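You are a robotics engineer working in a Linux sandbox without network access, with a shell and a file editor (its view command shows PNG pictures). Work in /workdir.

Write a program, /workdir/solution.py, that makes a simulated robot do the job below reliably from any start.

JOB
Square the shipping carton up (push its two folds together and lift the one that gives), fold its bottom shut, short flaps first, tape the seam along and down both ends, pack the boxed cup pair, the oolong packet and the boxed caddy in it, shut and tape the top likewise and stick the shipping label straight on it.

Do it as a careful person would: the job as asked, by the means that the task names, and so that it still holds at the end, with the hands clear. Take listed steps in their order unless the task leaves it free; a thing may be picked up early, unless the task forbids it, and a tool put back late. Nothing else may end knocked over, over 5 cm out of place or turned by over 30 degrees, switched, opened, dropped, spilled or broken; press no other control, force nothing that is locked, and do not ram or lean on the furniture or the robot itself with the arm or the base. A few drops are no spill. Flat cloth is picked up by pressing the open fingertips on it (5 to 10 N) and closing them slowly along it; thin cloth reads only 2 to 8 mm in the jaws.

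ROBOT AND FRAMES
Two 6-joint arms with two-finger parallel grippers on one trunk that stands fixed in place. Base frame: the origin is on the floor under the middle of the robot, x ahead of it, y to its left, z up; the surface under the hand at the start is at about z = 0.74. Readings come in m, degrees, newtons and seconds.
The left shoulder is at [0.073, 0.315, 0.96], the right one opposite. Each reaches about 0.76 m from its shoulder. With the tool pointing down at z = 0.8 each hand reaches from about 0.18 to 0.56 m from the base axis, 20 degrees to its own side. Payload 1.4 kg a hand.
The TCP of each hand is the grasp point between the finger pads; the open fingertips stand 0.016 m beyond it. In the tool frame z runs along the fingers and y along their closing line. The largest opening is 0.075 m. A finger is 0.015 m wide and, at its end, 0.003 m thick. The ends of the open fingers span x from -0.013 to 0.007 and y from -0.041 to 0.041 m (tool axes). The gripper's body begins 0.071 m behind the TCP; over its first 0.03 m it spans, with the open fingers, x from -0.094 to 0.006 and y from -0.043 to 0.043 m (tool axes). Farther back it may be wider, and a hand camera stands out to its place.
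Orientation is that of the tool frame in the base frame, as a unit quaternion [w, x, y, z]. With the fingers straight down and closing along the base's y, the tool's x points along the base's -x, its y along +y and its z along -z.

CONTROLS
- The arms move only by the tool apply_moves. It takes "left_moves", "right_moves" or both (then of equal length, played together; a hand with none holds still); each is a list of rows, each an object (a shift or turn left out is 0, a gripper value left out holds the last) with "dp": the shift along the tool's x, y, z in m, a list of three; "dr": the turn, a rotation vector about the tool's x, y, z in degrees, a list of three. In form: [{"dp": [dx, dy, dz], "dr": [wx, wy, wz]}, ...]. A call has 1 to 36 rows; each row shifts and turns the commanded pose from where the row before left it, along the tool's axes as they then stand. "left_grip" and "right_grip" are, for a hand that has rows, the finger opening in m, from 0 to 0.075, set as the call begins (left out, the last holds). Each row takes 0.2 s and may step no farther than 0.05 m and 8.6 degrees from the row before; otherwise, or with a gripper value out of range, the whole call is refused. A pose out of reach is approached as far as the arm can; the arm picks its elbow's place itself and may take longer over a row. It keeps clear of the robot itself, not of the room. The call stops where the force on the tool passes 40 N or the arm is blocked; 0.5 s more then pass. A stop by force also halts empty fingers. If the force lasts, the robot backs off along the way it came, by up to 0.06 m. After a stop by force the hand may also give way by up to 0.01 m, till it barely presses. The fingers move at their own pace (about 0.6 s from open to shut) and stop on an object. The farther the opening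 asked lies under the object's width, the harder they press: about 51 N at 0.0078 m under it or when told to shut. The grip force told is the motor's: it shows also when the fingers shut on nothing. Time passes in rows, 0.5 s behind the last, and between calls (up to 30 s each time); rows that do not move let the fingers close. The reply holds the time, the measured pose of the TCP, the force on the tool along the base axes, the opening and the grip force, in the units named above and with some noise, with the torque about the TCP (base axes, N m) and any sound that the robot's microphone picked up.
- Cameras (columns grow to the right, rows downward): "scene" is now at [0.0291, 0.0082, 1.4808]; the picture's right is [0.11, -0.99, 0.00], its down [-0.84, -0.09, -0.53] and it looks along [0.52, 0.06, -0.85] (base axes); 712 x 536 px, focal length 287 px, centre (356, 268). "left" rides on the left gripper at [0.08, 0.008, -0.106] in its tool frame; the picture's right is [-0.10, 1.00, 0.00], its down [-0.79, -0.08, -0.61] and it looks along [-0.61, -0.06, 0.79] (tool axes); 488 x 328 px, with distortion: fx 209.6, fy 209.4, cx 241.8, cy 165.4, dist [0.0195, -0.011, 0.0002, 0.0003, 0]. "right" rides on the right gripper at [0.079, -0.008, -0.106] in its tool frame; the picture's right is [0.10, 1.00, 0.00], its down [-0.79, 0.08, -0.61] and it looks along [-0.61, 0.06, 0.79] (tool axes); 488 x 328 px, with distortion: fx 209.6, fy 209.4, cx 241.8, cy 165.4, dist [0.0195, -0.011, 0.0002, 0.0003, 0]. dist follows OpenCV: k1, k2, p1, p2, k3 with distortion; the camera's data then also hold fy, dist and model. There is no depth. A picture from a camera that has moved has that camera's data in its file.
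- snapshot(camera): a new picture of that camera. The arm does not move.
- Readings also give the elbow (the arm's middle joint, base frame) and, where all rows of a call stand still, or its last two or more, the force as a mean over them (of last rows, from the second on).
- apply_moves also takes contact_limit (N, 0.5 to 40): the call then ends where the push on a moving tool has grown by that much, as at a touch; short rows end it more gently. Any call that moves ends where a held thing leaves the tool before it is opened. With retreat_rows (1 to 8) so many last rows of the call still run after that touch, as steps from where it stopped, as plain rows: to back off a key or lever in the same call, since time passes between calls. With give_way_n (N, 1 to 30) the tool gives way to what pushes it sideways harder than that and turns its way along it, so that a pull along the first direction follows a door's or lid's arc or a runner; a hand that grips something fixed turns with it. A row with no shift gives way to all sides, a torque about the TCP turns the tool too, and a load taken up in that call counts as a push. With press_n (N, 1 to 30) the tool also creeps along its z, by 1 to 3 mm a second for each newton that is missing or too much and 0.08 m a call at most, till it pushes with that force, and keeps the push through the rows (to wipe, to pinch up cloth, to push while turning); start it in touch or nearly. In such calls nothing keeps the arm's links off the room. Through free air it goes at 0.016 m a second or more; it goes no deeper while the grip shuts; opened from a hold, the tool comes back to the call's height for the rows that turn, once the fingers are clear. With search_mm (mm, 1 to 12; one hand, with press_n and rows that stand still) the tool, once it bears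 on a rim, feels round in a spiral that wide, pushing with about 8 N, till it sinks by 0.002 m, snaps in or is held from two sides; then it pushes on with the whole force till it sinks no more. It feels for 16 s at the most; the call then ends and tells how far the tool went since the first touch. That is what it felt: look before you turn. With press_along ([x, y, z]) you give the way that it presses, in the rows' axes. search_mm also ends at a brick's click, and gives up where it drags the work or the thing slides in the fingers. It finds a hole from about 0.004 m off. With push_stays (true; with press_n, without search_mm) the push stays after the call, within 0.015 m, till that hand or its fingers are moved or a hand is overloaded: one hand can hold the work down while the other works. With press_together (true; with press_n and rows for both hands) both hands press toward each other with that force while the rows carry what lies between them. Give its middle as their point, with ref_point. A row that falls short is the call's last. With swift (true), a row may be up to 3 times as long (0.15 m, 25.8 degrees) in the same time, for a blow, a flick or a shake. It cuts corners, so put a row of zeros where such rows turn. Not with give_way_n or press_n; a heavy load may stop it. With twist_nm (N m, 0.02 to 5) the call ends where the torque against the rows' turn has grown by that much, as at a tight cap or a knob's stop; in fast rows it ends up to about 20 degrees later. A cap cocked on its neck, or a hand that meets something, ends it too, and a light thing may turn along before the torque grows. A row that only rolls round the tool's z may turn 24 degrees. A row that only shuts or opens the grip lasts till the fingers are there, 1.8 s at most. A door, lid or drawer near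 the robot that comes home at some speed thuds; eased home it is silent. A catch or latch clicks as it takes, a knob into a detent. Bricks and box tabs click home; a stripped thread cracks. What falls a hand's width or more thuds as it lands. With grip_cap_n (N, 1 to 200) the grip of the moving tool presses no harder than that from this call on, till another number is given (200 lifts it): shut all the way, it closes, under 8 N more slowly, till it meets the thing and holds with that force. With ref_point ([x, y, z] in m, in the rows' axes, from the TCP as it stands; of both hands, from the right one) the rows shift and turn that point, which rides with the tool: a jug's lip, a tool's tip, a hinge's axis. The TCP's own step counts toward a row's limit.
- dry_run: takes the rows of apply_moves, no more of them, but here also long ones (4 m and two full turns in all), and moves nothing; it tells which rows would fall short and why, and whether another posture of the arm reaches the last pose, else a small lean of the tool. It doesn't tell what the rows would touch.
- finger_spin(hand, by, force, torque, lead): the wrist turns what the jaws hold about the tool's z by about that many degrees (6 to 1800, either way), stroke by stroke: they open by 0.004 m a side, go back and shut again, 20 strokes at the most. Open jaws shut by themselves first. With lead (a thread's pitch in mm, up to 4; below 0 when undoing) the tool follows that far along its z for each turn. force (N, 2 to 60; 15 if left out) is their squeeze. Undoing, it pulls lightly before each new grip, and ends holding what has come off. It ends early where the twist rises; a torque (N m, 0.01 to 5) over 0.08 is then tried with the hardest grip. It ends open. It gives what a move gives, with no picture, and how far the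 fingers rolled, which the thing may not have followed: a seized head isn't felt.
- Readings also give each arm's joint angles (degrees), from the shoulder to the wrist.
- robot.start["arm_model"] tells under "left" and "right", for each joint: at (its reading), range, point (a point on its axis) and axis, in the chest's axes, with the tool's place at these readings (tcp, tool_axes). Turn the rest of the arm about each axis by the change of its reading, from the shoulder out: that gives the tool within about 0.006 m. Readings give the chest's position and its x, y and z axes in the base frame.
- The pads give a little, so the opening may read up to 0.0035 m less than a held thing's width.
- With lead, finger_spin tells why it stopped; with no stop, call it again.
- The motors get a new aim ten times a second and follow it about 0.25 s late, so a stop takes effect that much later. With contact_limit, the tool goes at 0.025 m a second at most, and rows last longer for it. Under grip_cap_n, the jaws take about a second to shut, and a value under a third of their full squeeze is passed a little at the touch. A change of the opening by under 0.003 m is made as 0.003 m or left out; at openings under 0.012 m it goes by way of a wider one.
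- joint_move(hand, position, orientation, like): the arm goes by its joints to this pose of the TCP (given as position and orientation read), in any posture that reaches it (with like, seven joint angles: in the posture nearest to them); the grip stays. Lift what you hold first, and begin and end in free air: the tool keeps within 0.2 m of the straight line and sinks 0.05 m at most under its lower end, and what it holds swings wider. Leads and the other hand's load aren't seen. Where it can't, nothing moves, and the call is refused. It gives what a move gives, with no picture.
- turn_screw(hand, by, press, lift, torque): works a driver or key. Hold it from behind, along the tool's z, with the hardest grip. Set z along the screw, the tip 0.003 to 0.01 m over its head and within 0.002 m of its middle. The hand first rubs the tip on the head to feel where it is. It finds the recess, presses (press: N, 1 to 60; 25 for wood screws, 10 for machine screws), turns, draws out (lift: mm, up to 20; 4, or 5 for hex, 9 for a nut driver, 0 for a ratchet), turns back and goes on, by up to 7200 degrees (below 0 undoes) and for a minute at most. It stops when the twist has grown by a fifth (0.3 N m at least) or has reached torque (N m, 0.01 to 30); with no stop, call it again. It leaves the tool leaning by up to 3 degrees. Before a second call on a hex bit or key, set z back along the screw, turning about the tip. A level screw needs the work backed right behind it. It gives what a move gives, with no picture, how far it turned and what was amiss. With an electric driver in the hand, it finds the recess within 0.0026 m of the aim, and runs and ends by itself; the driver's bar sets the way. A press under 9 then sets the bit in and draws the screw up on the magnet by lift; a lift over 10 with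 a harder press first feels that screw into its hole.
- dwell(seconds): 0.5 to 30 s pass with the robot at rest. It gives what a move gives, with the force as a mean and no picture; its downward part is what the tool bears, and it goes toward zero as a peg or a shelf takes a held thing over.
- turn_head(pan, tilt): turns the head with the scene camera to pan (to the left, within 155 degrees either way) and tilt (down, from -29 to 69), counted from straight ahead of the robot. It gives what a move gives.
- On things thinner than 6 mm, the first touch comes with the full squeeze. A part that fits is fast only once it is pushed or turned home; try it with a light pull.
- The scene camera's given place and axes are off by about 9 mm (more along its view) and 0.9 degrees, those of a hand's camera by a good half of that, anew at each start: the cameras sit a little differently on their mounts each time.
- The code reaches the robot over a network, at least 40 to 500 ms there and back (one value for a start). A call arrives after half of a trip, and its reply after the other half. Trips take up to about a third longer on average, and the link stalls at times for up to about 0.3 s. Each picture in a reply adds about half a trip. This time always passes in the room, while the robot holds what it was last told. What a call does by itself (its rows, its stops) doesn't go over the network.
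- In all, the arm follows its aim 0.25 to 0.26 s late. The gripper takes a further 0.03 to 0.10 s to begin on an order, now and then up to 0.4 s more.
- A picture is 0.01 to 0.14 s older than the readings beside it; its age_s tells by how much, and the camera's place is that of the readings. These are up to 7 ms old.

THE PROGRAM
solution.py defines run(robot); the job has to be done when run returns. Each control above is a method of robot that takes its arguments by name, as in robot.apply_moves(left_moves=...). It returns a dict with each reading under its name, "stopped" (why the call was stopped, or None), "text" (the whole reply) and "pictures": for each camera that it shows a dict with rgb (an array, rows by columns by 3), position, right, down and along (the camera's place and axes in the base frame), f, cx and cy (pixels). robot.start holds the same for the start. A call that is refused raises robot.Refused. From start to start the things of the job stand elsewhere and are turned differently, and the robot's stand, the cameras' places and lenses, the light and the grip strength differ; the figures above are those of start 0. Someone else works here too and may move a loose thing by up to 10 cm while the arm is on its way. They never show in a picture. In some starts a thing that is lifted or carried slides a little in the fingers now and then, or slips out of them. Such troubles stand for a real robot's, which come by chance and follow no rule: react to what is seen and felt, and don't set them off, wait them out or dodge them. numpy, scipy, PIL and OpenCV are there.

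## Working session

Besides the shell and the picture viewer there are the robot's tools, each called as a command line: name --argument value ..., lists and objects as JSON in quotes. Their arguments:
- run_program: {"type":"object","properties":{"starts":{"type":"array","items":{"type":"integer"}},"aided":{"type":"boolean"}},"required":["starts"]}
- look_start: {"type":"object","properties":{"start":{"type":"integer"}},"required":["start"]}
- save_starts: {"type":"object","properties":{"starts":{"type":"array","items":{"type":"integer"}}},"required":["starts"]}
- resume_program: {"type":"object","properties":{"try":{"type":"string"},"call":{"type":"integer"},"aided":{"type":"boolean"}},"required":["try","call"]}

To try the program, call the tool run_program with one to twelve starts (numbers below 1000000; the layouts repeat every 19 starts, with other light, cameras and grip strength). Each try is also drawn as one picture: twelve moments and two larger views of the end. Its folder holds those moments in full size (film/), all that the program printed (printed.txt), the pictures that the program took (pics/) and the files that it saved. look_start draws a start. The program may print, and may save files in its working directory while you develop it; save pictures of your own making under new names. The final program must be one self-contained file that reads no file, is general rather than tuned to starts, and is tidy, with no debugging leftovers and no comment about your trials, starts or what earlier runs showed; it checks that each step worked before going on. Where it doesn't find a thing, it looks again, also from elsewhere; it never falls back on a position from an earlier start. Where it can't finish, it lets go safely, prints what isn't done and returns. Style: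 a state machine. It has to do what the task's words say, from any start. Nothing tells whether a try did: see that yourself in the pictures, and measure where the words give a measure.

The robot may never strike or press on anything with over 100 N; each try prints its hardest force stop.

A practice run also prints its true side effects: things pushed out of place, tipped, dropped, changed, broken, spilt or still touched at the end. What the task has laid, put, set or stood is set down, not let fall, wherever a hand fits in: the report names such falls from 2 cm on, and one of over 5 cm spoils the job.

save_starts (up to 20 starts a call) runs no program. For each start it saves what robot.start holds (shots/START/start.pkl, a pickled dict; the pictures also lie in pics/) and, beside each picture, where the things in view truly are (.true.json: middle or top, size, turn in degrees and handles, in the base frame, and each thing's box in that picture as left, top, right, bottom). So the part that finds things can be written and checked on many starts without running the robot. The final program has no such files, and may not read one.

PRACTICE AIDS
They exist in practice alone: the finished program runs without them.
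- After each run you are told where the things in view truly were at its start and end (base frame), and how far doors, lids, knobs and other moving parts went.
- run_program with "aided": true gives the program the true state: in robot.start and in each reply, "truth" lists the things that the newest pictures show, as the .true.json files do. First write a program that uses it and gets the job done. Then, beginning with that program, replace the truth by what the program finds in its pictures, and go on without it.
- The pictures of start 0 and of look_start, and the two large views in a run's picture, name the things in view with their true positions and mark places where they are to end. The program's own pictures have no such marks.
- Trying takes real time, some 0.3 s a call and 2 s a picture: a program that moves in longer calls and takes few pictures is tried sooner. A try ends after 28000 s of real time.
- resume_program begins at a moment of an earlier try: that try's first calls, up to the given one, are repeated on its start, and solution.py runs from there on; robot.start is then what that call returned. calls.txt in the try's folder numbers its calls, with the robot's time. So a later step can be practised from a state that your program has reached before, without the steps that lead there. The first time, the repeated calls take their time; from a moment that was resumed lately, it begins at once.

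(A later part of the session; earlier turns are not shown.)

```bash
cd /workdir; cat src/p3_calib.py
```

```text
# ---------------------------------------------------------------- cameras and calibration


def camera_pose(picture):
    u, _, vt = np.linalg.svd(np.column_stack([picture['right'], picture['down'], picture['along']]))
    return vec(*picture['position']), u @ vt


def looking(eye, target, roll=0, lift=18):
    """A camera pose that has the target so many degrees above the picture's middle."""
    d = unit(target - eye)
    right = unit(np.cross(d, (0, 0, 1)))
    return eye, np.column_stack([right, np.cross(d, right), d]) @ Rz(roll) @ Rx(-lift)


class View:
    """A picture with the pose and lens of its camera."""

    def __init__(self, name, picture, pose):
        self.name, self.rgb, self.pose = name, picture['rgb'], pose
        self.focal, self.centre = vec(picture['f'], picture.get('fy', picture['f'])), vec(picture['cx'], picture['cy'])
        self.k1, self.k2 = picture.get('dist', (0, 0))[:2]

    def stretch(self, x):
        r2 = np.minimum((x * x).sum(-1, keepdims=True), 3)
        return 1 + r2 * (self.k1 + self.k2 * r2)

    def depth(self, points):
        return (points - self.pose[0]) @ self.pose[1][:, 2]

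    def pixels(self, points):
        c = (points - self.pose[0]) @ self.pose[1]
        x = c[..., :2] / np.maximum(c[..., 2:], .01)
        return x * self.stretch(x) * self.focal + self.centre

    def plane(self, pixels):
        """Where the rays of pixels pass the plane 1 m before the camera, in its axes."""
        x = (pixels - self.centre) / self.focal
        x = x / self.stretch(x / self.stretch(x))
        return np.concatenate([x, np.ones_like(x[..., :1])], -1)

    def at_height(self, pixels, z):
        d = self.plane(pixels) @ self.pose[1].T
        return self.pose[0] + d * (z - self.pose[0][2]) / d[..., 2:]

    def cover(self, solids):
        """The pixels that convex solids, given by their corners, cover."""
        mask = np.zeros(self.rgb.shape[:2], np.uint8)
        for corners in solids:
            corners = corners[self.depth(corners) > .015]
            if len(corners) > 2:
                hull = cv2.convexHull(np.round(np.clip(self.pixels(corners), -3000, 3000) * 8).astype(np.int32))
                cv2.fillConvexPoly(mask, hull, 1, shift=3)
        return mask > 0

    def sample(self, image, pixels):
        grid = pixels.reshape(len(pixels), -1, 2).astype(np.float32)
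        return cv2.remap(image, grid, None, cv2.INTER_LINEAR, borderMode=cv2.BORDER_REPLICATE).reshape(
            pixels.shape[:-1] + image.shape[2:])


def near_zone(focus):
    """Obstacles that fence in the space in which an arm can move before the table is mapped."""
    return [box(BASE, (-1, -1, 0), (1, 1, .865))] + [box(frame(0, 0, heading(focus) + a), (far, -1, 0), (1, 1, 1.04))
                                                     for a, far in ((-45, .6), (-15, .5), (10, .5), (45, .7))]


def calibration_poses(hand, mount, focus, count):
    """Safe and much different postures in which the hand's camera sees the focus, as a tour."""
    rng, found, fence = np.random.default_rng(1), [], near_zone(focus)
    for _ in range(6000):
        eye = rng.uniform((.15, -.25, .9), (.45, .4, 1.25)) * (1, SIDE[hand], 1)
        pose = on(looking(eye, focus + rng.normal(0, .05, 3), rng.uniform(-110, 110), 14), inverse(mount))
        q, margin = ik(hand, pose)
        if margin > 10 and q[1] > -45 and 35 < q[4] < 145:
            spheres = balls(hand, q, 0)
            if min(gap(spheres, fence), gap(spheres[5:], BODY) - .02, (spheres[:, 1] * SIDE[hand]).min() + .12) > .015:
                found.append(q)
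    found, chosen = np.array(found), [REST]
    for _ in range(count):
        spread = np.linalg.norm((found[:, None] - chosen) * (2, 1.5, 1.5, 1, 1, .7), axis=2).min(1)
        chosen.append(found[spread.argmax()])
    tour = [chosen.pop(0)]
    while chosen:
        tour.append(chosen.pop(min(range(len(chosen)), key=lambda i: abs(chosen[i] - tour[-1]).max())))
    return [fk(hand, q) for q in tour[1:]]


def features(view):
    """Rays and descriptors of the marked points in a picture."""
    grey = cv2.resize(cv2.cvtColor(view.rgb, cv2.COLOR_RGB2GRAY), None, fx=2, fy=2, interpolation=cv2.INTER_CUBIC)
    keys, marks = cv2.SIFT_create(3000, contrastThreshold=.02).detectAndCompute(grey, 255 - 255 * cv2.resize(
        view.hidden.astype(np.uint8), grey.shape[::-1], interpolation=cv2.INTER_NEAREST))
    return view.plane((cv2.KeyPoint_convert(keys) + .25) / 2 - .5), np.sqrt(marks / marks.sum(1, keepdims=True))


def matches(a, b, seen_a, seen_b):
    """Pairs of features that show the same point in two views."""
    likeness = seen_a[1] @ seen_b[1].T
    i, j = np.arange(len(likeness)), likeness.argmax(1)
    best, mutual = likeness[i, j], likeness.argmax(0)[j] == i
    likeness[i, j] = 0
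    keep = mutual & (1 - best < .64 * (1 - likeness.max(1)))
    i, j = i[keep], j[keep]
    ra, rb, base = seen_a[0][i] @ a.pose[1].T, seen_b[0][j] @ b.pose[1].T, b.pose[0] - a.pose[0]
    normal = np.cross(ra, rb)
    size = np.linalg.norm(normal, axis=1) + 1e-9
    far = [(np.cross(base, r) * normal).sum(1) / size ** 2 for r in (ra, rb)]
    keep = (abs(normal @ base) / size < .05) & (np.minimum(*far) > .05) & (np.maximum(*far) < 1.5)
    i, j = i[keep], j[keep]
    if len(i) >= 10:
        _, keep = cv2.findEssentialMat(seen_a[0][i, :2], seen_b[0][j, :2], EYE, cv2.RANSAC, .999, 1.2 / 210)
        if keep is not None and keep.sum() >= 10:
            return zip(i[keep[:, 0] > 0], j[keep[:, 0] > 0])
    return []


def tracks(views):
    """For every sighting of a point that three views or more show: the view, the point and the ray."""
    seen, parent, groups = [features(v) for v in views], {}, {}

    def root(k, i):
        key = k, *np.round(seen[k][0][i], 4)
        while parent.setdefault(key, key) != key:
            key = parent[key]
        return key

    for a, b in itertools.combinations(range(len(views)), 2):
        for i, j in matches(views[a], views[b], seen[a], seen[b]):
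            parent[root(a, i)] = root(b, j)
    for key in parent:
        top = key
        while parent[top] != top:
            top = parent[top]
        groups.setdefault(top, []).append(key)
    groups = [g for g in groups.values() if len({key[0] for key in g}) == len(g) >= 3]
    table = np.array([(n, *key) for n, g in enumerate(groups) for key in g]).reshape(-1, 5)
    return table[:, 1].astype(int), table[:, 0].astype(int), table[:, 2:]


def adjust(views, sightings, poses_of, spread):
    """Bundle adjustment: the values x (0 +- spread) for which the camera poses poses_of(x) explain all sightings.

    Also gives the points, and for every sighting how many pixels it is off.
    """
    view, point, rays = sightings
    count, x = point.max() + 1, np.zeros(len(spread))
    focal = np.array([v.focal[0] for v in views])[view, None]

    def stacked(x):
        return [np.array(part) for part in zip(*poses_of(x))]

    def total(values, index, size):
        out = np.zeros((size,) + values.shape[1:])
        np.add.at(out, index, values)
        return out

    P, R = stacked(x)
    d = np.einsum('nij,nj->ni', R[view], rays / np.linalg.norm(rays, axis=1, keepdims=True))
    across = EYE - d[:, :, None] * d[:, None]
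    X = np.linalg.solve(total(across, point, count) + 1e-6 * EYE, total(across @ P[view, :, None], point, count))[..., 0]
    for k in range(24):
        P, R = stacked(x)
        if k % 8 == 0:
            B = np.array([np.c_[p - P, Rotation.from_matrix(r @ R.transpose(0, 2, 1)).as_rotvec()].ravel() / 1e-4
                          for p, r in map(stacked, x + 1e-4 * np.eye(len(x)))]).T
        v = X[point] - P[view]
        c = np.einsum('nji,nj->ni', R[view], v)
        z = np.maximum(c[:, 2:], .03)
        r = (c[:, :2] / z - rays[:, :2]) * focal
        off = np.linalg.norm(r, axis=1, keepdims=True)
        w = (c[:, 2:] > .03) / np.sqrt(1 + (off / max(.5, 20 * .7 ** k)) ** 2) / .6
        JX = np.concatenate([np.eye(2) / z[:, None], -(c[:, :2] / z ** 2)[..., None]], 2) * (focal * w)[..., None]
        JX = JX @ R[view].transpose(0, 2, 1)
        JC, r = np.concatenate([-JX, np.cross(JX, v[:, None])], 2), (r * w)[..., None]
        JXt, JCt = JX.transpose(0, 2, 1), JC.transpose(0, 2, 1)
        Vi, gx = np.linalg.inv(total(JXt @ JX, point, count) + 100 * EYE), total(JXt @ r, point, count)
        W = total(JCt @ JX, point * len(views) + view, count * len(views)).reshape(count, -1, 3)
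        S = block_diag(*total(JCt @ JC, view, len(views))) - np.tensordot(W @ Vi, W, ((0, 2), (0, 2)))
        g = total(JCt @ r, view, len(views)).ravel() - (W @ Vi @ gx).sum(0)[:, 0]
        dx = np.linalg.solve(B.T @ S @ B + np.diag(spread ** -2.), -B.T @ g - x / spread ** 2)
        x, X = x + dx, X - (Vi @ (gx + ((B @ dx) @ W)[..., None]))[..., 0]
    return x, X, off[:, 0]


def nudged(pose, x):
    """A pose shifted by x[:3] mm and turned by x[3:] degrees."""
    return on(pose, (x[:3] / 1000, rotmat(x[3:6])))


class Eyes:
    """Takes pictures with corrected camera poses and colours, and marks what the robot itself hides."""

    AROUND = vec(*[unit(d) for d in itertools.product((-1, 0, 1), repeat=3) if any(d)])

    def __init__(self, robot, arms):
        self.robot, self.arms = robot, arms
        pictures = robot.start['pictures']
        self.mount = {h: on(inverse(fk(h, arms[h].read)), camera_pose(pictures[h])) for h in HANDS}
        self.fault = {name: np.zeros(6) for name in pictures}
        self.white = {name: np.ones(3) for name in pictures}

    def camera(self, hand):
        """The pose of a hand's camera in its tool frame."""
        return nudged(self.mount[hand], self.fault[hand])

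    def look(self, name='scene'):
        picture = self.robot.snapshot(camera=name)['pictures'][name]
        given = camera_pose(picture)
        if name == 'scene':
            view = View(name, picture, nudged(given, self.fault[name]))
        else:
            self.arms[name].read = ik(name, on(given, inverse(self.mount[name])))[0]
            view = View(name, picture, on(self.arms[name].pose, self.camera(name)))
        solids = [corners(BODY[0])]
        for h in HANDS:
            groups = ball_groups(h, self.arms[h].q, self.arms[h].width)
            groups += [np.vstack([groups[2][1], groups[3][-1]])]
            for group in groups[3:6] if h == name else groups:
                solids.append((group[:, None, :3] + (group[:, None, 3:] + (.002 if h == name else .005)) * self.AROUND).reshape(-1, 3))
        view.given, view.hidden = given, view.cover(solids)
        view.colour = (view.rgb / self.white[name]).astype(np.float32)
        return view

    def calibrate(self, count=12):
        """Find the faults of joints and cameras from pictures of the bench.  Gives the points seen."""
        arms, (eye, axes) = self.arms, camera_pose(self.robot.start['pictures']['scene'])
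        focus = .6 * unit(axes[:, 2] * (1, 1, 0)) + (0, 0, .83)
        fence, shots = near_zone(focus), []
        arms.travel({h: fk(h, REST) for h in HANDS}, fence, {h: 0 for h in HANDS})
        views = [self.look()]
        for h in HANDS:
            for pose in calibration_poses(h, self.mount[h], focus, count):
                with contextlib.suppress(Setback):
                    arms.travel({h: pose}, fence)
                    views.append(self.look(h))
                    shots.append((h, arms[h].q, arms[h].lead.copy()))
            arms.park(fence, [h])
        return self.solve(views, shots)

    def solve(self, views, shots):
        def poses_of(x):
            fault, chance = dict(zip(HANDS, x[6:42].reshape(2, 3, 6))), x[42:].reshape(-1, 6)
            return [nudged(views[0].given, x)] + [
                on(fk(h, q + fault[h][0] - fault[h][1] * lead + extra), nudged(self.mount[h], fault[h][2]))
                for (h, q, lead), extra in zip(shots, chance)]

        arm_spread = (2, .7, .7, 3, 3, 3, .1, .05, .05, .3, .2, .3, 3.5, 3.5, 3.5, .4, .4, .4)
        spread = np.r_[7, 7, 10, .7, .7, .7, arm_spread * 2, (.08, .08, .08, .18, .15, .2) * len(shots)]
        sightings = tracks(views)
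        if len(sightings[0]) < 300:
            raise Setback('the cameras see too little to calibrate by')
        x, points, off = adjust(views, sightings, poses_of, spread)
        if np.median(off) > .8:
            raise Setback('the calibration does not fit the pictures')
        self.fault['scene'] = x[:6]
        for h, (offset, backlash, fault) in zip(HANDS, x[6:42].reshape(2, 3, 6)):
            arm, self.fault[h] = self.arms[h], fault
            arm.offset, arm.backlash = arm.offset + offset, np.maximum(arm.backlash + backlash, 0)
            arm.aim = arm.pose
        for name in self.white:
            rgb = np.vstack([v.rgb[~v.hidden][::7] for v in views if v.name == name]).astype(float)
            rgb = rgb[(rgb.min(1) > np.percentile(rgb.min(1), 55)) & (rgb.max(1) < 250)]
            self.white[name] = np.median(rgb / rgb[:, 1:2], axis=0) * np.median(rgb[:, 1])
        return points[np.bincount(sightings[1], off < 1) >= 4]
```

```bash
cd /workdir; cat lib1.py lib2.py
```

```text
HANDS=('left','right')
_LOG=open('log.txt','w')
def log(*a): print(*a,file=_LOG,flush=True)
TIP=A([-.003,0,.016])
def tip(p,R,t=TIP): return (A(p,float)-R@t,R)
KP=A([80,80,80,10,10,10.])
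class Bot:
    def __init__(s,robot):
        s.r=robot; s.last=robot.start; s.truth={}; s.note(robot.start); s.quiet=False
        s.cmd={}; s.aim={}; s.lead={}; s.trim={}; s.band={}; s.push={}; s.at={h:TIP for h in HANDS}
        for h in HANDS:
            s.sync(h); s.trim[h]=np.zeros(6); s.band[h]=A([.35,1.3,.95,.9,.85,.85])
        s.v={}
        if globals().get('SAVED'):
            import base64
            s.__dict__.update(pickle.loads(base64.b64decode(SAVED)))
    def mark(s,name):
        pickle.dump({k:v for k,v in s.__dict__.items() if k not in('r','last')},open('mark_%s.pkl'%name,'wb'))
        open('marks.txt','a').write('%s %.3f\n'%(name,s.last['time'])); log('MARK',name,s.last['time'])
    def sync(s,h):
        s.cmd[h]=s.pose(h); s.aim[h]=s.pose(h); s.lead[h]=np.zeros(6); s.push[h]=np.zeros(3)
    def note(s,r):
        s.last={**s.last,**r}
        for l in r['text'].split('\n'):
            if not l.startswith(('time','left_','right_','chest','head pan','left joints allow','right joints allow','pictures','taken','stops so')) and l.strip(): log('  >>',l)
        for t in r.get('truth',[]) or []: s.truth[t['name']]=t
        return r
    def pose(s,h):
        return A(s.last[h+'_position']),q2R(s.last[h+'_orientation'])
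    def force(s,h): return A(s.last[h+'_ft_force'])
    def q(s,h): return np.delete(s.last[h+'_joint angles'],2)
    def interp(s,a,b,n):
        v=rvec(a[1].T@b[1])
        return [(a[0]+(b[0]-a[0])*k/n,a[1]@rmat(v*k/n)) for k in range(1,n+1)]
    def nsteps(s,a,b,step,turn):
        return max(1,int(math.ceil(max(np.linalg.norm(b[0]-a[0])/step,np.linalg.norm(rvec(a[1].T@b[1]))/turn))))
    def play(s,paths,grip=None,push={},hold=0,**kw):
        out={h:[] for h in paths}; prev={h:s.cmd[h] for h in paths}; qs={h:ik(h,*s.aim[h])[0] for h in paths}; moved={}
        N=len(next(iter(paths.values())))
        for k in range(N):
            nx={}
            for h,path in paths.items():
                q,m=ik(h,*path[k]); dq=q-qs[h]; qs[h]=q
                if m<-1.5: raise RuntimeError('IK %s %d %s %s %.1f'%(h,k,path[k][0],q,m))
                s.lead[h]+=(np.sign(dq)-s.lead[h])*np.minimum(1,np.abs(dq)/.12)
                F=s.push[h]+(A(push.get(h,s.push[h]))-s.push[h])*min(1,(k+1)/max(1,N-hold)); ff=0
                if F.any():
                    J=jac(h,q); J[:3]*=180/np.pi; ff=np.degrees(J.T@np.r_[F,np.cross(path[k][1]@s.at[h],F)]/KP)
                nx[h]=fk(h,np.clip(q+ff+s.lead[h]*s.band[h]+s.trim[h],LIM[:,0]+.5,LIM[:,1]-.5))
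            n=max(s.nsteps(prev[h],nx[h],.049,8.5) for h in paths)
            for h in paths: out[h]+=s.interp(prev[h],nx[h],n); prev[h]=nx[h]
        for h in paths: s.aim[h]=paths[h][-1]; s.push[h]=A(push.get(h,s.push[h]),float)
        s.cut=False; s.slip=False; n=len(next(iter(out.values())))
        if not kw:
            for h in HANDS: out.setdefault(h,[s.cmd[h]]*n)
        while n:
            size=int(math.ceil(n/math.ceil(n/36))); args=dict(kw)
            for h,path in out.items():
                rows=[]; p0,R0=s.cmd[h]
                for p,R in path[:size]:
                    rows.append({'dp':[float(x) for x in R0.T@(p-p0)],'dr':[float(x) for x in rvec(R0.T@R)]}); p0,R0=p,R
                args[h+'_moves']=rows; s.cmd[h]=(p0,R0)
                if grip and h in grip: args[h+'_grip']=grip[h]
            r=s.note(s.r.apply_moves(**args))
            if r['stopped'] and 'held thing' in r['stopped']:
                s.slip=True; k=min(size,int(re.search(r'stopped in row (\d+)',r['text']).group(1)))-1
                m=max(s.nsteps(s.pose(h),out[h][k],.02,5) for h in out)
                for h in out: s.cmd[h]=s.pose(h); out[h]=s.interp(s.cmd[h],out[h][k],m)+out[h][k+1:]
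            elif r['stopped'] or 'out of reach' in r['text']:
                for h in out: s.sync(h)
                s.cut=True
                break
            else: out={h:out[h][size:] for h in out}
            n=len(next(iter(out.values())))
        return r
    def go(s,step=.03,turn=6,grip=None,hold=1,kw={},learn=False,push={},rows=1,joints=False,**way):
        way={h:(w if isinstance(w,list) else [w]) for h,w in way.items()}
        cur={h:s.aim[h] for h in way}; paths={h:[] for h in way}
        for k in range(max(len(w) for w in way.values())):
            tg={}
            for h,w in way.items():
                p,R=w[min(k,len(w)-1)]
                tg[h]=(cur[h][0] if p is None else A(p,float),cur[h][1] if R is None else R)
            n=max(rows,*[s.nsteps(cur[h],tg[h],step,turn) for h in way])
            qq={h:(ik(h,*cur[h])[0],ik(h,*tg[h])[0]) for h in way}
            if joints: n=max(n,*[int(np.abs(b-a).max()/turn)+1 for a,b in qq.values()])
            for h in way:
                seg=s.interp(cur[h],tg[h],n); cur[h]=tg[h]; a,b=qq[h]
                paths[h]+=[(p,fk(h,a+(b-a)*(i+1)/n)[1]) for i,(p,R) in enumerate(seg)] if joints else seg
        for h in way: paths[h]+=[cur[h]]*hold
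        r=s.play(paths,grip,push,hold,**kw)
        for h in way:
            if not s.quiet: s.show(h)
            if learn and not s.cut: s.learn(h)
        return r
    def learn(s,h,gain=.5):
        e=np.clip(ik(h,*s.aim[h])[0]-ik(h,*s.pose(h))[0],-3,3)
        s.trim[h]+=gain*e*np.abs(s.lead[h])
    def settle(s,*hs):
        for h in hs:
            e=ik(h,*s.aim[h])[0]-ik(h,*s.pose(h))[0]
            big=np.abs(e)>A([.15,.35,.2,.3,.3,.3])
            same=e*s.lead[h]>0
            s.trim[h]+=np.where(big,np.where(same,1,.5)*e,0); s.lead[h]=np.where(big,np.sign(e),s.lead[h])
        s.go(**{h:(None,None) for h in hs})
    def show(s,h):
        p,R=s.pose(h); c=s.aim[h]
        log('t%.1f'%s.last['time'],h[0],p,'e',np.round((p-c[0])*1000).astype(int),np.round(rvec(R@c[1].T),1),'F',s.force(h),'w',s.last[h+'_width'])
    def rel(s,h,d): return (s.aim[h][0]+d,None)
    def snap(s,cam,name=None):
        r=s.note(s.r.snapshot(camera=cam)); pic=r['pictures'][cam]
        if name:
            cv2.imwrite(name+'.png',pic['rgb'][:,:,::-1]); pickle.dump(r,open(name+'.pkl','wb'))
        return pic
    def dump(s,key='carton'):
        for n,t in s.truth.items():
            if key in n: log('   ',n,{k:v for k,v in t.items() if k not in('name','box','moves','shut_open')})
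    def carton(s,name=None,cams=('scene',)):
        s.truth={}
        for c in cams: s.snap(c,name and name+'_'+c[0])
        t=s.truth; o=''
        if 'shipping carton' in t: c=t['shipping carton']; o+='front c %s yaw %s tilt %s |'%(c['centre'],c['yaw'],c['tilt'])
        if 'shipping carton inside' in t: c=t['shipping carton inside']; o+='in %s %s |'%(c['top'],c['yaw'])
        for n in sorted(t):
            if n.startswith('shipping carton ') and 'now' in t[n]: o+=' %s=%d'%(''.join(w[0] for w in n.split()[2:]),t[n]['now'])
        log('   CARTON',name,o)
def square(b,zl=.7425,zr=.750):
    RL=Rx(-42)@DOWN; RR=Rx(42)@DOWN
    b.carton(); c=b.truth['shipping carton']; X,Y,_=c['centre']; Z=Rz(c['yaw']+90); C=A([X,Y,0])
    L=tip(C+Z@[0,.112,.77],Z@RL); Rr=tip(C+Z@[0,-.252,.77],Z@RR)
    b.go(left=[([X,Y+.13,.9],RL),L],right=[([X,Y-.24,.9],RR),Rr],grip={'left':0,'right':0})
    b.quiet=True
    b.settle('left','right')
    b.go(step=.005,left=b.rel('left',[0,0,zl-.77]),right=b.rel('right',[0,0,zr-.77]))
    b.settle('left','right')
    b.quiet=False
    b.go(step=.005,left=b.rel('left',Z@[0,-.01,0]),right=b.rel('right',Z@[0,.01,0]))
    b.go(rows=3,left=(None,None),right=(None,None),push={'left':Z@[0,-6,0],'right':Z@[0,6,0]})
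    b.go(step=.005,right=b.rel('right',[0,0,.015]))
    for F in (14,22):
        b.go(rows=4,left=(None,None),right=(None,None),push={'left':Z@[0,-F,-.05*F],'right':Z@[0,F,0]}); b.carton()
        if b.cut or b.truth['shipping carton left wall']['now']>5: break
    return C,Z
def roll_poses(c,half,phi,Z=np.eye(3),s=72,t=35):
    return {h:tip(A(c)+Z@[0,sg*half,0],Z@Ry(-t)@Rx(-sg*s)@DOWN@Rz(-sg*phi)) for h,sg in SIDE.items()}
def multi(ps): return {h:[p[h] for p in ps] for h in HANDS}
def side_R(h,s,t=0,Z=np.eye(3)):
    sg=SIDE[h]; return Z@Ry(-t)@Rx(-sg*s)@Rz(-sg*90)@DOWN
def true_box(b):
    b.carton(); t=b.truth['shipping carton']; w=b.truth.get('shipping carton left wall') or b.truth.get('shipping carton right wall')
    c=b.truth['shipping carton inside']; sk=(w['now']-90) if w else 0
    return A([*c['top'][:2],0]),c['yaw']+90,sk
def short_at(C,Z,h,a,r=.06,s=45,t=0,off=.003):
    sg=SIDE[h]; a=math.radians(a)
    return tip(C+Z@[0,sg*(.102-r*math.sin(a)+off*math.cos(a)),r*math.cos(a)+off*math.sin(a)],side_R(h,s,t,Z))
def long_at(C,Z,h,a,r=.055,y=.035,s=50,off=.006):
    sg=SIDE[h]; a=math.radians(a)
    return tip(C+Z@[-sg*(.072-r*math.sin(a)+off*math.cos(a)),sg*y,.004+r*math.cos(a)+off*math.sin(a)*.5],side_R(h,s,0,Z))
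def gun_frame(b):
    g=b.truth['red tape gun']; R=Rz(g['yaw']); return A(g['centre'])+R@[.1415,-.0505,0],R
def on(F,p,R): return F[0]+F[1]@A(p,float),F[1]@R
NAT=(A([-.228,.0335,-.006]),Ry(-15)@DOWN)
MIR=(A([-.197,.0335,-.006]),Ry(-10)@Rz(180)@DOWN)
def up(P,d): return (P[0]+[0,0,d],P[1])
def pick(b,h,P,w=.05):
    b.go(joints=True,grip={h:w},**{h:up(P,.1)}); b.go(**{h:up(P,.055)}); b.settle(h)
    b.go(step=.012,**{h:P}); b.settle(h); b.go(hold=4,grip={h:0},**{h:(None,None)})
def get_gun(b):
    b.snap('scene'); b.snap('right'); F=gun_frame(b)
    pick(b,'right',on(F,*NAT)); b.dump('gun')
    R=Rz(-55); F2=(A([F[0][0]-.22,-.22,F[0][2]])-R@[NAT[0][0],NAT[0][1],0],R)
    b.go(step=.01,right=up(on(F,*NAT),.03),push={'right':[0,0,4.5]})
    b.go(step=.015,right=up(on(F2,*NAT),.03))
    b.go(step=.008,right=on(F2,*NAT),push={'right':[0,0,0]})
    b.go(hold=3,right=(None,None),grip={'right':.05}); b.go(right=up(on(F2,*NAT),.1))
    b.snap('scene'); b.snap('right'); b.dump('gun'); F2=F2 if 'MOCK' in globals() else gun_frame(b)
    pick(b,'right',on(F2,*MIR))
    b.go(step=.01,right=up(on(F2,*MIR),.03),push={'right':[0,0,4.5]})
    b.go(right=up(on(F2,*MIR),.15))
UPR=A([[0,0,-1],[0,-1,0],[-1,0,0.]])
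def gun_at(p,lean=0,Z=np.eye(3)): return on((A(p,float),Z@Rx(-lean)@UPR),*MIR)
def end_R(h,rho,dl=18,fw=8):
    """tool pointing in along the seam, dl down, fw forward; camera down, rolled rho toward the robot"""
    sg=SIDE[h]; z=Rz(sg*fw)@Rx(sg*dl)@A([0,-sg,0.]); c=A([-math.sin(math.radians(rho)),0,-math.cos(math.radians(rho))])
    x=unit(c-z*(c@z)); return np.column_stack([x,np.cross(z,x),z])
def q_at(C,Z,h,p,rho,w,back=.03,**k):
    """the lower finger's straight edge, 'back' behind its tip, at p=(v,|u|,height)"""
    R=end_R(h,rho,**k); n=-np.sign(R[2,1])
    return tip(C+Z@[p[0],SIDE[h]*p[1],p[2]],Z@R,A([.006,n*(w/2+.003+.2*back),.016-back]))
def flap_at(C,Z,h,side,a,u,s,t=0,r=.057,off=.006,phi=0):
    """closed tips on the long flap on 'side' (+1 far) bent by a"""
    sg=SIDE[h]; a=math.radians(a)
    return tip(C+Z@[side*(.072-r*math.sin(a)+off*math.cos(a)),u,.004+r*math.cos(a)+off*math.sin(a)*.5],Z@Ry(-t)@Rx(-sg*s)@Rz(-sg*phi)@DOWN)
def box_now(b,z):
    b.carton(cams=('scene',)); t=b.truth['shipping carton']; yaw=(t['yaw']+180)%180-90; Z=Rz(yaw)
    w=b.truth.get('shipping carton left wall') or b.truth.get('shipping carton right wall'); sk=(w['now']-90) if w else 0
    sg=1 if abs(t['yaw']+90)<60 else -1
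    return A([*t['centre'][:2],z])+Z@[.0715,0,0],Z
def end_at(C,Z,h,side,a,u,rho,dl,fw,r=.057,off=.006):
    a=math.radians(a)
    return tip(C+Z@[side*(.072-r*math.sin(a)+off*math.cos(a)),SIDE[h]*u,.004+r*math.cos(a)+off*math.sin(a)*.5],Z@end_R(h,rho,dl,fw),A([.004,0,.016]))
def fold(b,C,Z,h,side,pose,a,end):
    o='left' if h=='right' else 'right'; b.quiet=True
    b.go(step=.008,**{h:pose(a)}); P0=b.pose(o)[0]; F=6; aim=a
    for k in range(14):
        aim=max(aim,min(a+14,end+6)); t=math.radians(a+8); n=A([-side*math.cos(t),0,-math.sin(t)])*F
        b.go(step=.006,rows=2,push={h:Z@n,o:Z@[-n[0]*1.1,0,-14]},**{h:pose(aim),o:(None,None)})
        p=b.pose(h)[0]; aa=np.arange(-10,100,2.); slide=(b.pose(o)[0]-P0)*[1,1,0]
        d=A([np.linalg.norm(((p-slide*.5-pose(x)[0])@Z)[[0,2]]) for x in aa]); new=aa[d.argmin()]
        b.carton(); log('      fold aim %d est %d off %.3f F %.1f'%(aim,new,d.min(),F),b.force(h),slide)
        if new>=end or b.cut: break
        F=np.clip(F+np.clip((aim-new-3)*.25,-1.5,2),4,15); a=new
    b.quiet=False
def close_flaps(b,z,s='left',o='right'):
    C,Z=box_now(b,z); sg=SIDE[s]
    S=lambda p,rho,w,back=.04: q_at(C,Z,s,p,rho,w,back,fw=5,dl=20)
    H=lambda p,back=.04: q_at(C,Z,o,(p[0]+.052,p[1],p[2]),20,0,back,fw=5,dl=20)
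    Q=lambda p,rho,w,back=.04: {o:H(p,back),s:S(p,rho,w,back)}
    both=lambda F: {h:Z@[F[0],SIDE[h]*F[1],F[2]] for h in HANDS}
    V=-.022
    b.quiet=True
    b.go(joints=True,grip={o:0,s:.075},**multi([{h:b.rel(h,[0,SIDE[h]*.02,.02]) for h in HANDS},Q((V,.135,.058),10,.075,0)])); b.settle(*HANDS)
    b.quiet=False
    b.go(step=.01,**multi([Q((V,.1,.058),10,.075,0),Q((V,.075,.054),10,.075,0),Q((V,.055,.037),10,.075,0)]),push=both((0,-2,-1))); b.carton('b')
    b.go(step=.01,**multi([Q((V,.052,.012),10,.075,0),Q((V,.1,.0),15,.075)]),push=both((0,0,-8))); b.carton('c')
    b.mark('p'); b.quiet=True
    for rho,w in((30,.067),(45,.05),(58,.034),(66,.024)):
        b.go(rows=3,grip={s:w},**{s:S((V,.1,.0),rho,w)})
    b.quiet=False
    b.r.dwell(seconds=4); b.carton('d'); b.mark('a')
    b.go(rows=3,grip={s:.07},push={s:[0,0,0],o:[0,0,-12]},**{s:S((V-.005,.1,.003),35,.07),o:(None,None)})
    b.go(step=.012,**{s:[S((V-.005,.12,.02),30,.07),S((V-.005,.165,.04),30,.07)]}); b.carton('h')
    C,Z=box_now(b,z)
    N=lambda a,**k: flap_at(C,Z,s,-1,a,-sg*.01,25,35,r=.056,off=.004,**k)
    b.go(joints=True,grip={s:0},**{s:[b.rel(s,[-.05,0,.03]),N(5)]}); b.settle(s); b.mark('b')
    fold(b,C,Z,s,-1,N,25,76)
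    b.go(step=.012,push={o:[0,0,0]},**{o:[b.rel(o,[.005,-sg*.01,.03]),b.rel(o,[.01,-sg*.07,.07])]}); b.carton('k')
    b.go(step=.01,push={s:[0,0,-12]},**{s:N(91)}); b.carton('l'); b.mark('c')
    C,Z=box_now(b,z)
    F=lambda a,u=.06: end_at(C,Z,o,1,a,u,40,25,10,r=.06,off=np.interp(a,[0,50],[.014,.006]))
    b.go(joints=True,**{o:[F(-15,.13),F(-15)]}); b.settle(o); b.carton('m')
    fold(b,C,Z,o,1,F,0,86)
    b.r.dwell(seconds=8); b.mark('d')
    b.go(step=.012,push=both((0,0,0)),**{o:[F(a) for a in(70,45,30)],s:[N(a) for a in(70,45,30)]}); b.carton('o')
    b.go(**{h:b.rel(h,[0,SIDE[h]*.12,.04]) for h in HANDS}); b.carton('p'); b.mark('e')
def bridge(b,C,Z,u=.055,F=15):
    B=lambda z,s=38: tip(C+Z@[0,u,z],Rz(8)@side_R('left',s,12,Z) if 0 else side_R('left',s,12,Z))
    b.go(joints=True,grip={'left':.07},left=B(.075)); b.settle('left')
    b.go(step=.008,left=B(.032),push={'left':[0,0,-3]}); b.carton()
    b.go(step=.006,left=B(.018),grip={'left':.05},push={'left':[0,0,-9]}); b.carton()
    b.go(step=.006,left=B(.006),grip={'left':.035},push={'left':[0,0,-F]}); b.carton('bridge')
def gun_true(truth,C,Z):
    g=truth.get('red tape gun')
    if not g: return None
    c=(A(g['centre'])-C)@Z; h=(A(g['handles'][0])-C)@Z; d=c-h
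    lean=math.degrees(math.atan2(-d[1],-d[2])-math.atan2(.017,.0935))
    Rg=Rx(-lean)@UPR; r=c+Rg@[.1415,-.0505,0]+[d[0]*1.5,0,0]
    return np.round(r*1000),round(lean,1),g['tilt']
def tool_R(az,tilt,roll=0): return Rz(az)@Ry(-tilt)@DOWN@Rz(roll)
def yaw_of(Z): return math.degrees(math.atan2(Z[1,0],Z[0,0]))
def box_now(b,z):
    b.carton(cams=('scene',)); t=b.truth['shipping carton inside']; yaw=(t['yaw']+130)%180-40
    return A([*t['top'][:2],z]),Rz(yaw)
def forks(C,psi,dg,out=0,lift=0,tilt=66):
    P={}
    for h,sg in SIDE.items():
        inward=psi+90-45*dg
        az=max(-102,inward-180+9*dg) if h=='left' else min(98,inward+7*dg)
        p=C+Rz(psi)@[sg*dg*.0735,sg*.1035,-.04+lift]+Rz(psi)@unit([dg,1,0])*sg*(out+.003)
        P[h]=easy(h,lambda a,t:(p,tool_R(az+a,tilt+t)),(3,1.5))
    return P
def turn_to(b,z,C2,psi2,dg=1,F=4):
    C,Z=box_now(b,z); psi=yaw_of(Z); C2=A([*C2,z])
    f=lambda psi,F: {h:Rz(psi)@unit([dg*.0735,.1035,0])*-sg*F for h,sg in SIDE.items()}
    b.quiet=True
    b.go(joints=True,grip={h:.036 for h in HANDS},**multi([forks(C,psi,dg,.03,.06),forks(C,psi,dg,.03)])); b.settle(*HANDS)
    b.go(step=.008,**forks(C,psi,dg)); b.quiet=False; b.go(rows=3,push=f(psi,F),**forks(C,psi,dg)); b.carton('t0')
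    n=int(abs(psi2-psi)/15)+1
    for k in range(1,n+1):
        a=psi+(psi2-psi)*k/n; b.go(step=.012,hold=int(k==n),push=f(a,F),**forks(C+(C2-C)*k/n,a,dg))
    b.carton('t1'); b.quiet=True
    b.go(rows=2,push=f(0,0),**forks(C2,psi2,dg)); b.go(step=.015,**multi([forks(C2,psi2,dg,.03),forks(C2,psi2,dg,.03,.12)])); b.carton('t2')
    if 'MOCK' in globals(): b.v['mockbox']=C2[:2],psi2
def bridge(b,C,Z,u=.055,F=15):
    B=lambda z,s=38: tip(C+Z@[0,u,z],Z@tool_R(-90,s))
    b.go(joints=True,grip={'left':.07},left=B(.075)); b.settle('left')
    b.go(step=.008,left=B(.032),push={'left':[0,0,-3]})
    b.go(step=.006,left=B(.018),grip={'left':.05},push={'left':[0,0,-9]})
    b.go(step=.006,left=B(.006),grip={'left':.035},push={'left':[0,0,-F]}); b.carton('bridge')
def easy(h,pose,unit_,n=8,need=6):
    """the pose nearest to pose(0,0) that the arm reaches well"""
    best=None
    for i,j in sorted(((i,j) for i in range(-n,n+1) for j in range(-n,n+1)),key=lambda k:k[0]**2+k[1]**2):
        P=pose(i*unit_[0],j*unit_[1]); m=ik(h,*P)[1]
        if m>=need: return P
        if best is None or m>best[0]: best=m,P
    return best[1]
def put_gun(b,F2,F):
    b.go(joints=True,right=up(on(F2,*MIR),.15)); b.go(right=up(on(F2,*MIR),.04)); b.settle('right')
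    b.go(step=.008,right=on(F2,*MIR),push={'right':[0,0,0]})
    b.go(hold=3,right=(None,None),grip={'right':.05}); b.go(right=up(on(F2,*MIR),.1))
    b.snap('scene'); b.snap('right'); b.dump('gun'); F2=F2 if 'MOCK' in globals() else gun_frame(b)
    pick(b,'right',on(F2,*NAT))
    b.go(step=.01,right=up(on(F2,*NAT),.03),push={'right':[0,0,4.5]})
    b.go(step=.015,right=up(on(F,*NAT),.03))
    b.go(step=.008,right=on(F,*NAT),push={'right':[0,0,0]})
    b.go(hold=3,right=(None,None),grip={'right':.05}); b.go(right=up(on(F,*NAT),.1)); b.snap('scene'); b.snap('right'); b.dump('gun')
def clamp_pose(c,half,phi,gam,h,Z=np.eye(3)):
    """open fingertips on a side wall; phi 90: camera below, 0: camera toward the robot; gam: tool pitched toward its camera side"""
    sg=SIDE[h]
    R=Z@Ry(90-phi)@tool_R(-sg*90,90)@Ry(gam)
    return tip(A(c)+Z@[0,sg*half,0],R,A([-.003-.006*np.clip(gam/20,-1,1),0,.016]))
def roll_at(c,half,phi,Z=np.eye(3)):
    k=min(1,abs(phi)/80)**2
    return roll_poses(c,half,phi,Z,s=72-(20 if phi<0 else 15)*k,t=35-25*k)
def roll_over(b,C2,F=8):
    C,Z=box_now(b,.835); f=lambda F: {h:Z@[0,-sg*F,0] for h,sg in SIDE.items()}
    b.quiet=True
    b.go(joints=True,grip={h:0 for h in HANDS},**multi([roll_at(C+[0,0,.08],.14,-90,Z),roll_at(C,.125,-90,Z)])); b.settle(*HANDS); b.carton('r0')
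    b.go(step=.008,**roll_at(C,.1035,-90,Z)); b.quiet=False; b.go(rows=3,push=f(F),**roll_at(C,.1035,-90,Z))
    c=A([*C2,.9]); b.go(step=.012,**roll_at(c,.1035,-90)); b.carton('r1'); b.dump('inside')
    for a in(-90,-30,30):
        b.go(turn=6,**multi([roll_at(c,.1035,a+k) for k in(15,30,45,60)])); b.carton('r%d'%(a+60)); log(b.truth.get('shipping carton'))
    c[2]=.812; b.go(step=.01,**roll_at(c,.1035,90)); b.carton('r4')
    b.go(rows=3,push=f(0),**roll_at(c,.1035,90)); b.go(step=.01,**multi([roll_at(c,.13,90),roll_at(c+[0,0,.1],.15,90)])); b.carton('r5')
def box_now(b,z):
    if 'MOCK' in globals() and 'mockbox' in b.v: return A([*b.v['mockbox'][0],z]),Rz(b.v['mockbox'][1])
    b.carton(cams=('scene',)); T=b.truth; n='shipping carton '
    ax=[t['axis'] for k,t in T.items() if k.startswith((n+'front',n+'back')) and 'flap' in k]
    yaw=(math.degrees(math.atan2(ax[0][1],ax[0][0]))-90+70)%180-70 if ax else (T[n[:-1]]['yaw']+90+70)%180-70
    Z=Rz(yaw); pts=[A(t['pivot']) for k,t in T.items() if k.startswith(n) and 'flap' in k]
    names=[k for k in T if k.startswith(n) and 'flap' in k]; mid=np.mean(pts,0); est=[]
    for k,p in zip(names,pts):
        d=A([.0715,0,0]) if 'front' in k or 'back' in k else A([0,.1017,0]); d=Z@d
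        est.append(p-d*np.sign((p-mid)@d))
    return A([*np.median(est,0)[:2],z]),Z
def close_flaps(b,z,s='left',o='right'):
    for h in HANDS: b.trim[h]*=0
    C,Z=box_now(b,z); sg=SIDE[s]
    S=lambda p,rho,w,back=.04: q_at(C,Z,s,p,rho,w,back,fw=5,dl=20)
    H=lambda p,back=.04,dv=.004: q_at(C,Z,o,(p[0]+dv,p[1],p[2]),15,0,back,fw=5,dl=20)
    Q=lambda p,rho,w,back=.04: {o:H(p,back),s:S(p,rho,w,back)}
    both=lambda F: {h:Z@[F[0],SIDE[h]*F[1],F[2]] for h in HANDS}
    V=-.022
    b.quiet=True
    b.go(joints=True,grip={o:0,s:.075},**multi([Q((V,.15,.11),10,.075,0),Q((V,.13,.058),10,.075,0)])); b.settle(*HANDS)
    b.quiet=False
    b.go(step=.01,**multi([Q((V,.1,.058),10,.075,0),Q((V,.075,.054),10,.075,0),Q((V,.055,.037),10,.075,0)]),push=both((0,-2,-1))); b.carton('b')
    b.go(step=.01,**multi([Q((V,.052,.012),10,.075,0),Q((V,.1,.0),15,.075)]),push=both((0,0,-8))); b.carton('c')
    b.go(step=.012,push={o:[0,0,0]},**{o:[H((V,.06,.035),0),H((V,.075,.055),0,.03),H((V,.07,.052),0,.056)]}); b.carton('c1')
    b.go(step=.012,push={o:[0,0,-8]},**{o:[H((V,.055,.03),0,.056),H((V,.1,0),.04,.056)]}); b.carton('c2')
    b.mark('p'); b.quiet=True
    for rho,w in((30,.067),(45,.05),(58,.034),(66,.024)):
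        b.go(rows=3,grip={s:w},**{s:S((V,.1,.0),rho,w)})
    b.quiet=False
    b.r.dwell(seconds=4); b.carton('d'); b.mark('a')
    b.go(rows=3,grip={s:.07},push={s:[0,0,0],o:[0,0,-12]},**{s:S((V-.005,.1,.003),35,.07),o:(None,None)})
    b.go(step=.012,**{s:[S((V-.005,.12,.02),30,.07),S((V-.005,.165,.045),30,.07)]}); b.carton('h')
    C,Z=box_now(b,z)
    N=lambda a,**k: flap_at(C,Z,s,-1,a,-sg*.01,25,35,r=.056,off=.004,**k)
    b.go(joints=True,grip={s:0},**{s:[b.rel(s,[-.05,0,.04]),N(5)]}); b.settle(s); b.mark('b')
    fold(b,C,Z,s,-1,N,25,76)
    b.go(step=.012,push={o:[0,0,0]},**{o:[b.rel(o,[.005,-sg*.01,.03]),b.rel(o,[.01,-sg*.07,.07])]}); b.carton('k')
    b.go(step=.01,push={s:[0,0,-12]},**{s:N(91)}); b.carton('l'); b.mark('c')
    C,Z=box_now(b,z)
    F=lambda a,u=.06: end_at(C,Z,o,1,a,u,40,25,10,r=.06,off=np.interp(a,[0,50],[.014,.006]))
    b.go(joints=True,**{o:[F(-15,.13),F(-15)]}); b.settle(o); b.carton('m')
    fold(b,C,Z,o,1,F,0,86)
    b.r.dwell(seconds=8); b.mark('d')
    b.go(step=.012,push=both((0,0,0)),**{o:[F(a) for a in(70,45,30)],s:[N(a) for a in(70,45,30)]}); b.carton('o')
    b.go(**{h:b.rel(h,[0,SIDE[h]*.12,.04]) for h in HANDS}); b.carton('p'); b.mark('e')
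def tape(b,C,Z,dv=-.017,W=4.):
    b.at['right']=MIR[1].T@(-MIR[0])
    G=lambda u,z,lean=0: gun_at(C+Z@[dv,u,z],lean,Z)
    def pf(Fu,Fz): return {'right':Z@[0,Fu,W-Fz]}
    def tr(n,*a):
        T=b.truth; b.truth={}; b.snap('scene',n+'_s'); p,R=b.pose('right'); r=(p+R@b.at['right']-C)@Z
        t=b.truth.get('shipping carton',{}); log('    ',n,'read',np.round(r*1000),'true',gun_true(b.truth,C,Z),np.round(b.force('right')@Z,1),t.get('centre'),t.get('yaw')); b.truth={**T,**b.truth}
    b.quiet=True
    b.go(step=.006,right=G(-.1145,-.055,0)); b.go(rows=3,hold=2,right=(None,None),push=pf(5,0)); tr('a')
    b.go(step=.006,right=G(-.1145,-.018,0),push=pf(4.5,0)); tr('b')
    b.go(step=.005,right=G(-.1145,.003,0),push=pf(2.5,0)); tr('c')
    b.go(step=.005,right=[G(-.11,.016,0),G(-.09,.022,0)],push=pf(0,0)); tr('d')
    b.go(rows=3,right=G(-.088,.0175,0),push=pf(0,7)); tr('e')
    b.go(step=.008,right=G(-.015,.0175,5),push=pf(0,8)); tr('f'); b.mark('f')
    H=lambda z: tip(C+Z@[.054,.0,z],Z@tool_R(-143,55))
    b.go(step=.01,left=b.rel('left',Z@[0,.02,.025]),push={'left':[0,0,0]})
    b.go(joints=True,grip={'left':0},left=[(b.aim['left'][0]+Z@[.05,0,0],H(0)[1]),H(.03)]); b.settle('left')
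    b.go(step=.008,left=H(.006)); b.go(rows=3,left=H(.006),push={'left':[0,0,-13]}); tr('g')
    b.go(step=.008,right=G(.08,.0175,42),push=pf(0,7)); tr('h')
    b.go(step=.005,right=G(.105,.0175,48),push=pf(0,3)); tr('i')
    b.go(step=.005,right=[G(.12,.014,50),G(.128,-.002,52)],push=pf(0,0)); tr('j')
    b.go(rows=3,right=G(.1145,-.008,54),push=pf(-4,0)); tr('k')
    b.go(step=.006,right=G(.1145,-.058,54),push=pf(-4.5,0)); tr('l'); b.mark('l')
    for l in(45,37,30,24):
        r=b.go(turn=3,right=G(.1145,-.058,l),push=pf(-3,0)); tr('m%d'%l)
        if 'snap' in r['text']: break
    b.go(step=.01,right=[G(.15,-.05,l),G(.16,.05,20)],push=pf(0,0)); tr('n')
    b.go(step=.01,left=H(.05),push={'left':[0,0,0]})
    b.go(right=[G(.15,.08,10),gun_at([.36,-.28,C[2]+.087],0,Rz(30))])
    b.go(joints=True,left=([.33,.25,1.0],DOWN)); tr('o'); b.at['right']=TIP
def clamp(C,psi,out=0,lift=0,s=22):
    Z=Rz(psi); P={}
    for h,sg in SIDE.items():
        t=np.interp(-sg*psi,[-60,0,60],[0,20,38])
        P[h]=easy(h,lambda i,j:tip(C+Z@[0,sg*(.1045+out),-.025+lift],Z@Ry(-t-i)@Rx(-sg*(s+j))@DOWN),(3,1))
    return P
def carry(b,z,C2,psi2,F=7):
    C,Z=box_now(b,z); psi=yaw_of(Z); C2=A([*C2,z])
    f=lambda psi,F: {h:Rz(psi)@[0,-sg*F,0] for h,sg in SIDE.items()}
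    b.quiet=True
    b.go(joints=True,grip={h:0 for h in HANDS},**multi([clamp(C,psi,.02,.08),clamp(C,psi,.02)])); b.settle(*HANDS)
    b.go(step=.008,**clamp(C,psi)); b.quiet=False; b.go(rows=3,push=f(psi,F),**clamp(C,psi)); b.carton('t0')
    n=int(abs(psi2-psi)/15)+1
    for k in range(1,n+1):
        a=psi+(psi2-psi)*k/n; b.go(step=.012,hold=int(k==n),push=f(a,F),**clamp(C+(C2-C)*k/n,a))
    b.carton('t1'); b.quiet=True
    b.go(rows=2,push=f(0,0),**clamp(C2,psi2)); b.go(step=.015,**multi([clamp(C2,psi2,.02),clamp(C2,psi2,.03,.1)])); b.carton('t2')
    if 'MOCK' in globals(): b.v['mockbox']=C2[:2],psi2
def flat_R(az,pitch,side=1):
    """fingers closing up and down, pointing toward az; side 1: camera on the left"""
    return Rz(az)@Ry(pitch)@A([[0,0,1.],[side,0,0],[0,side,0]])
```

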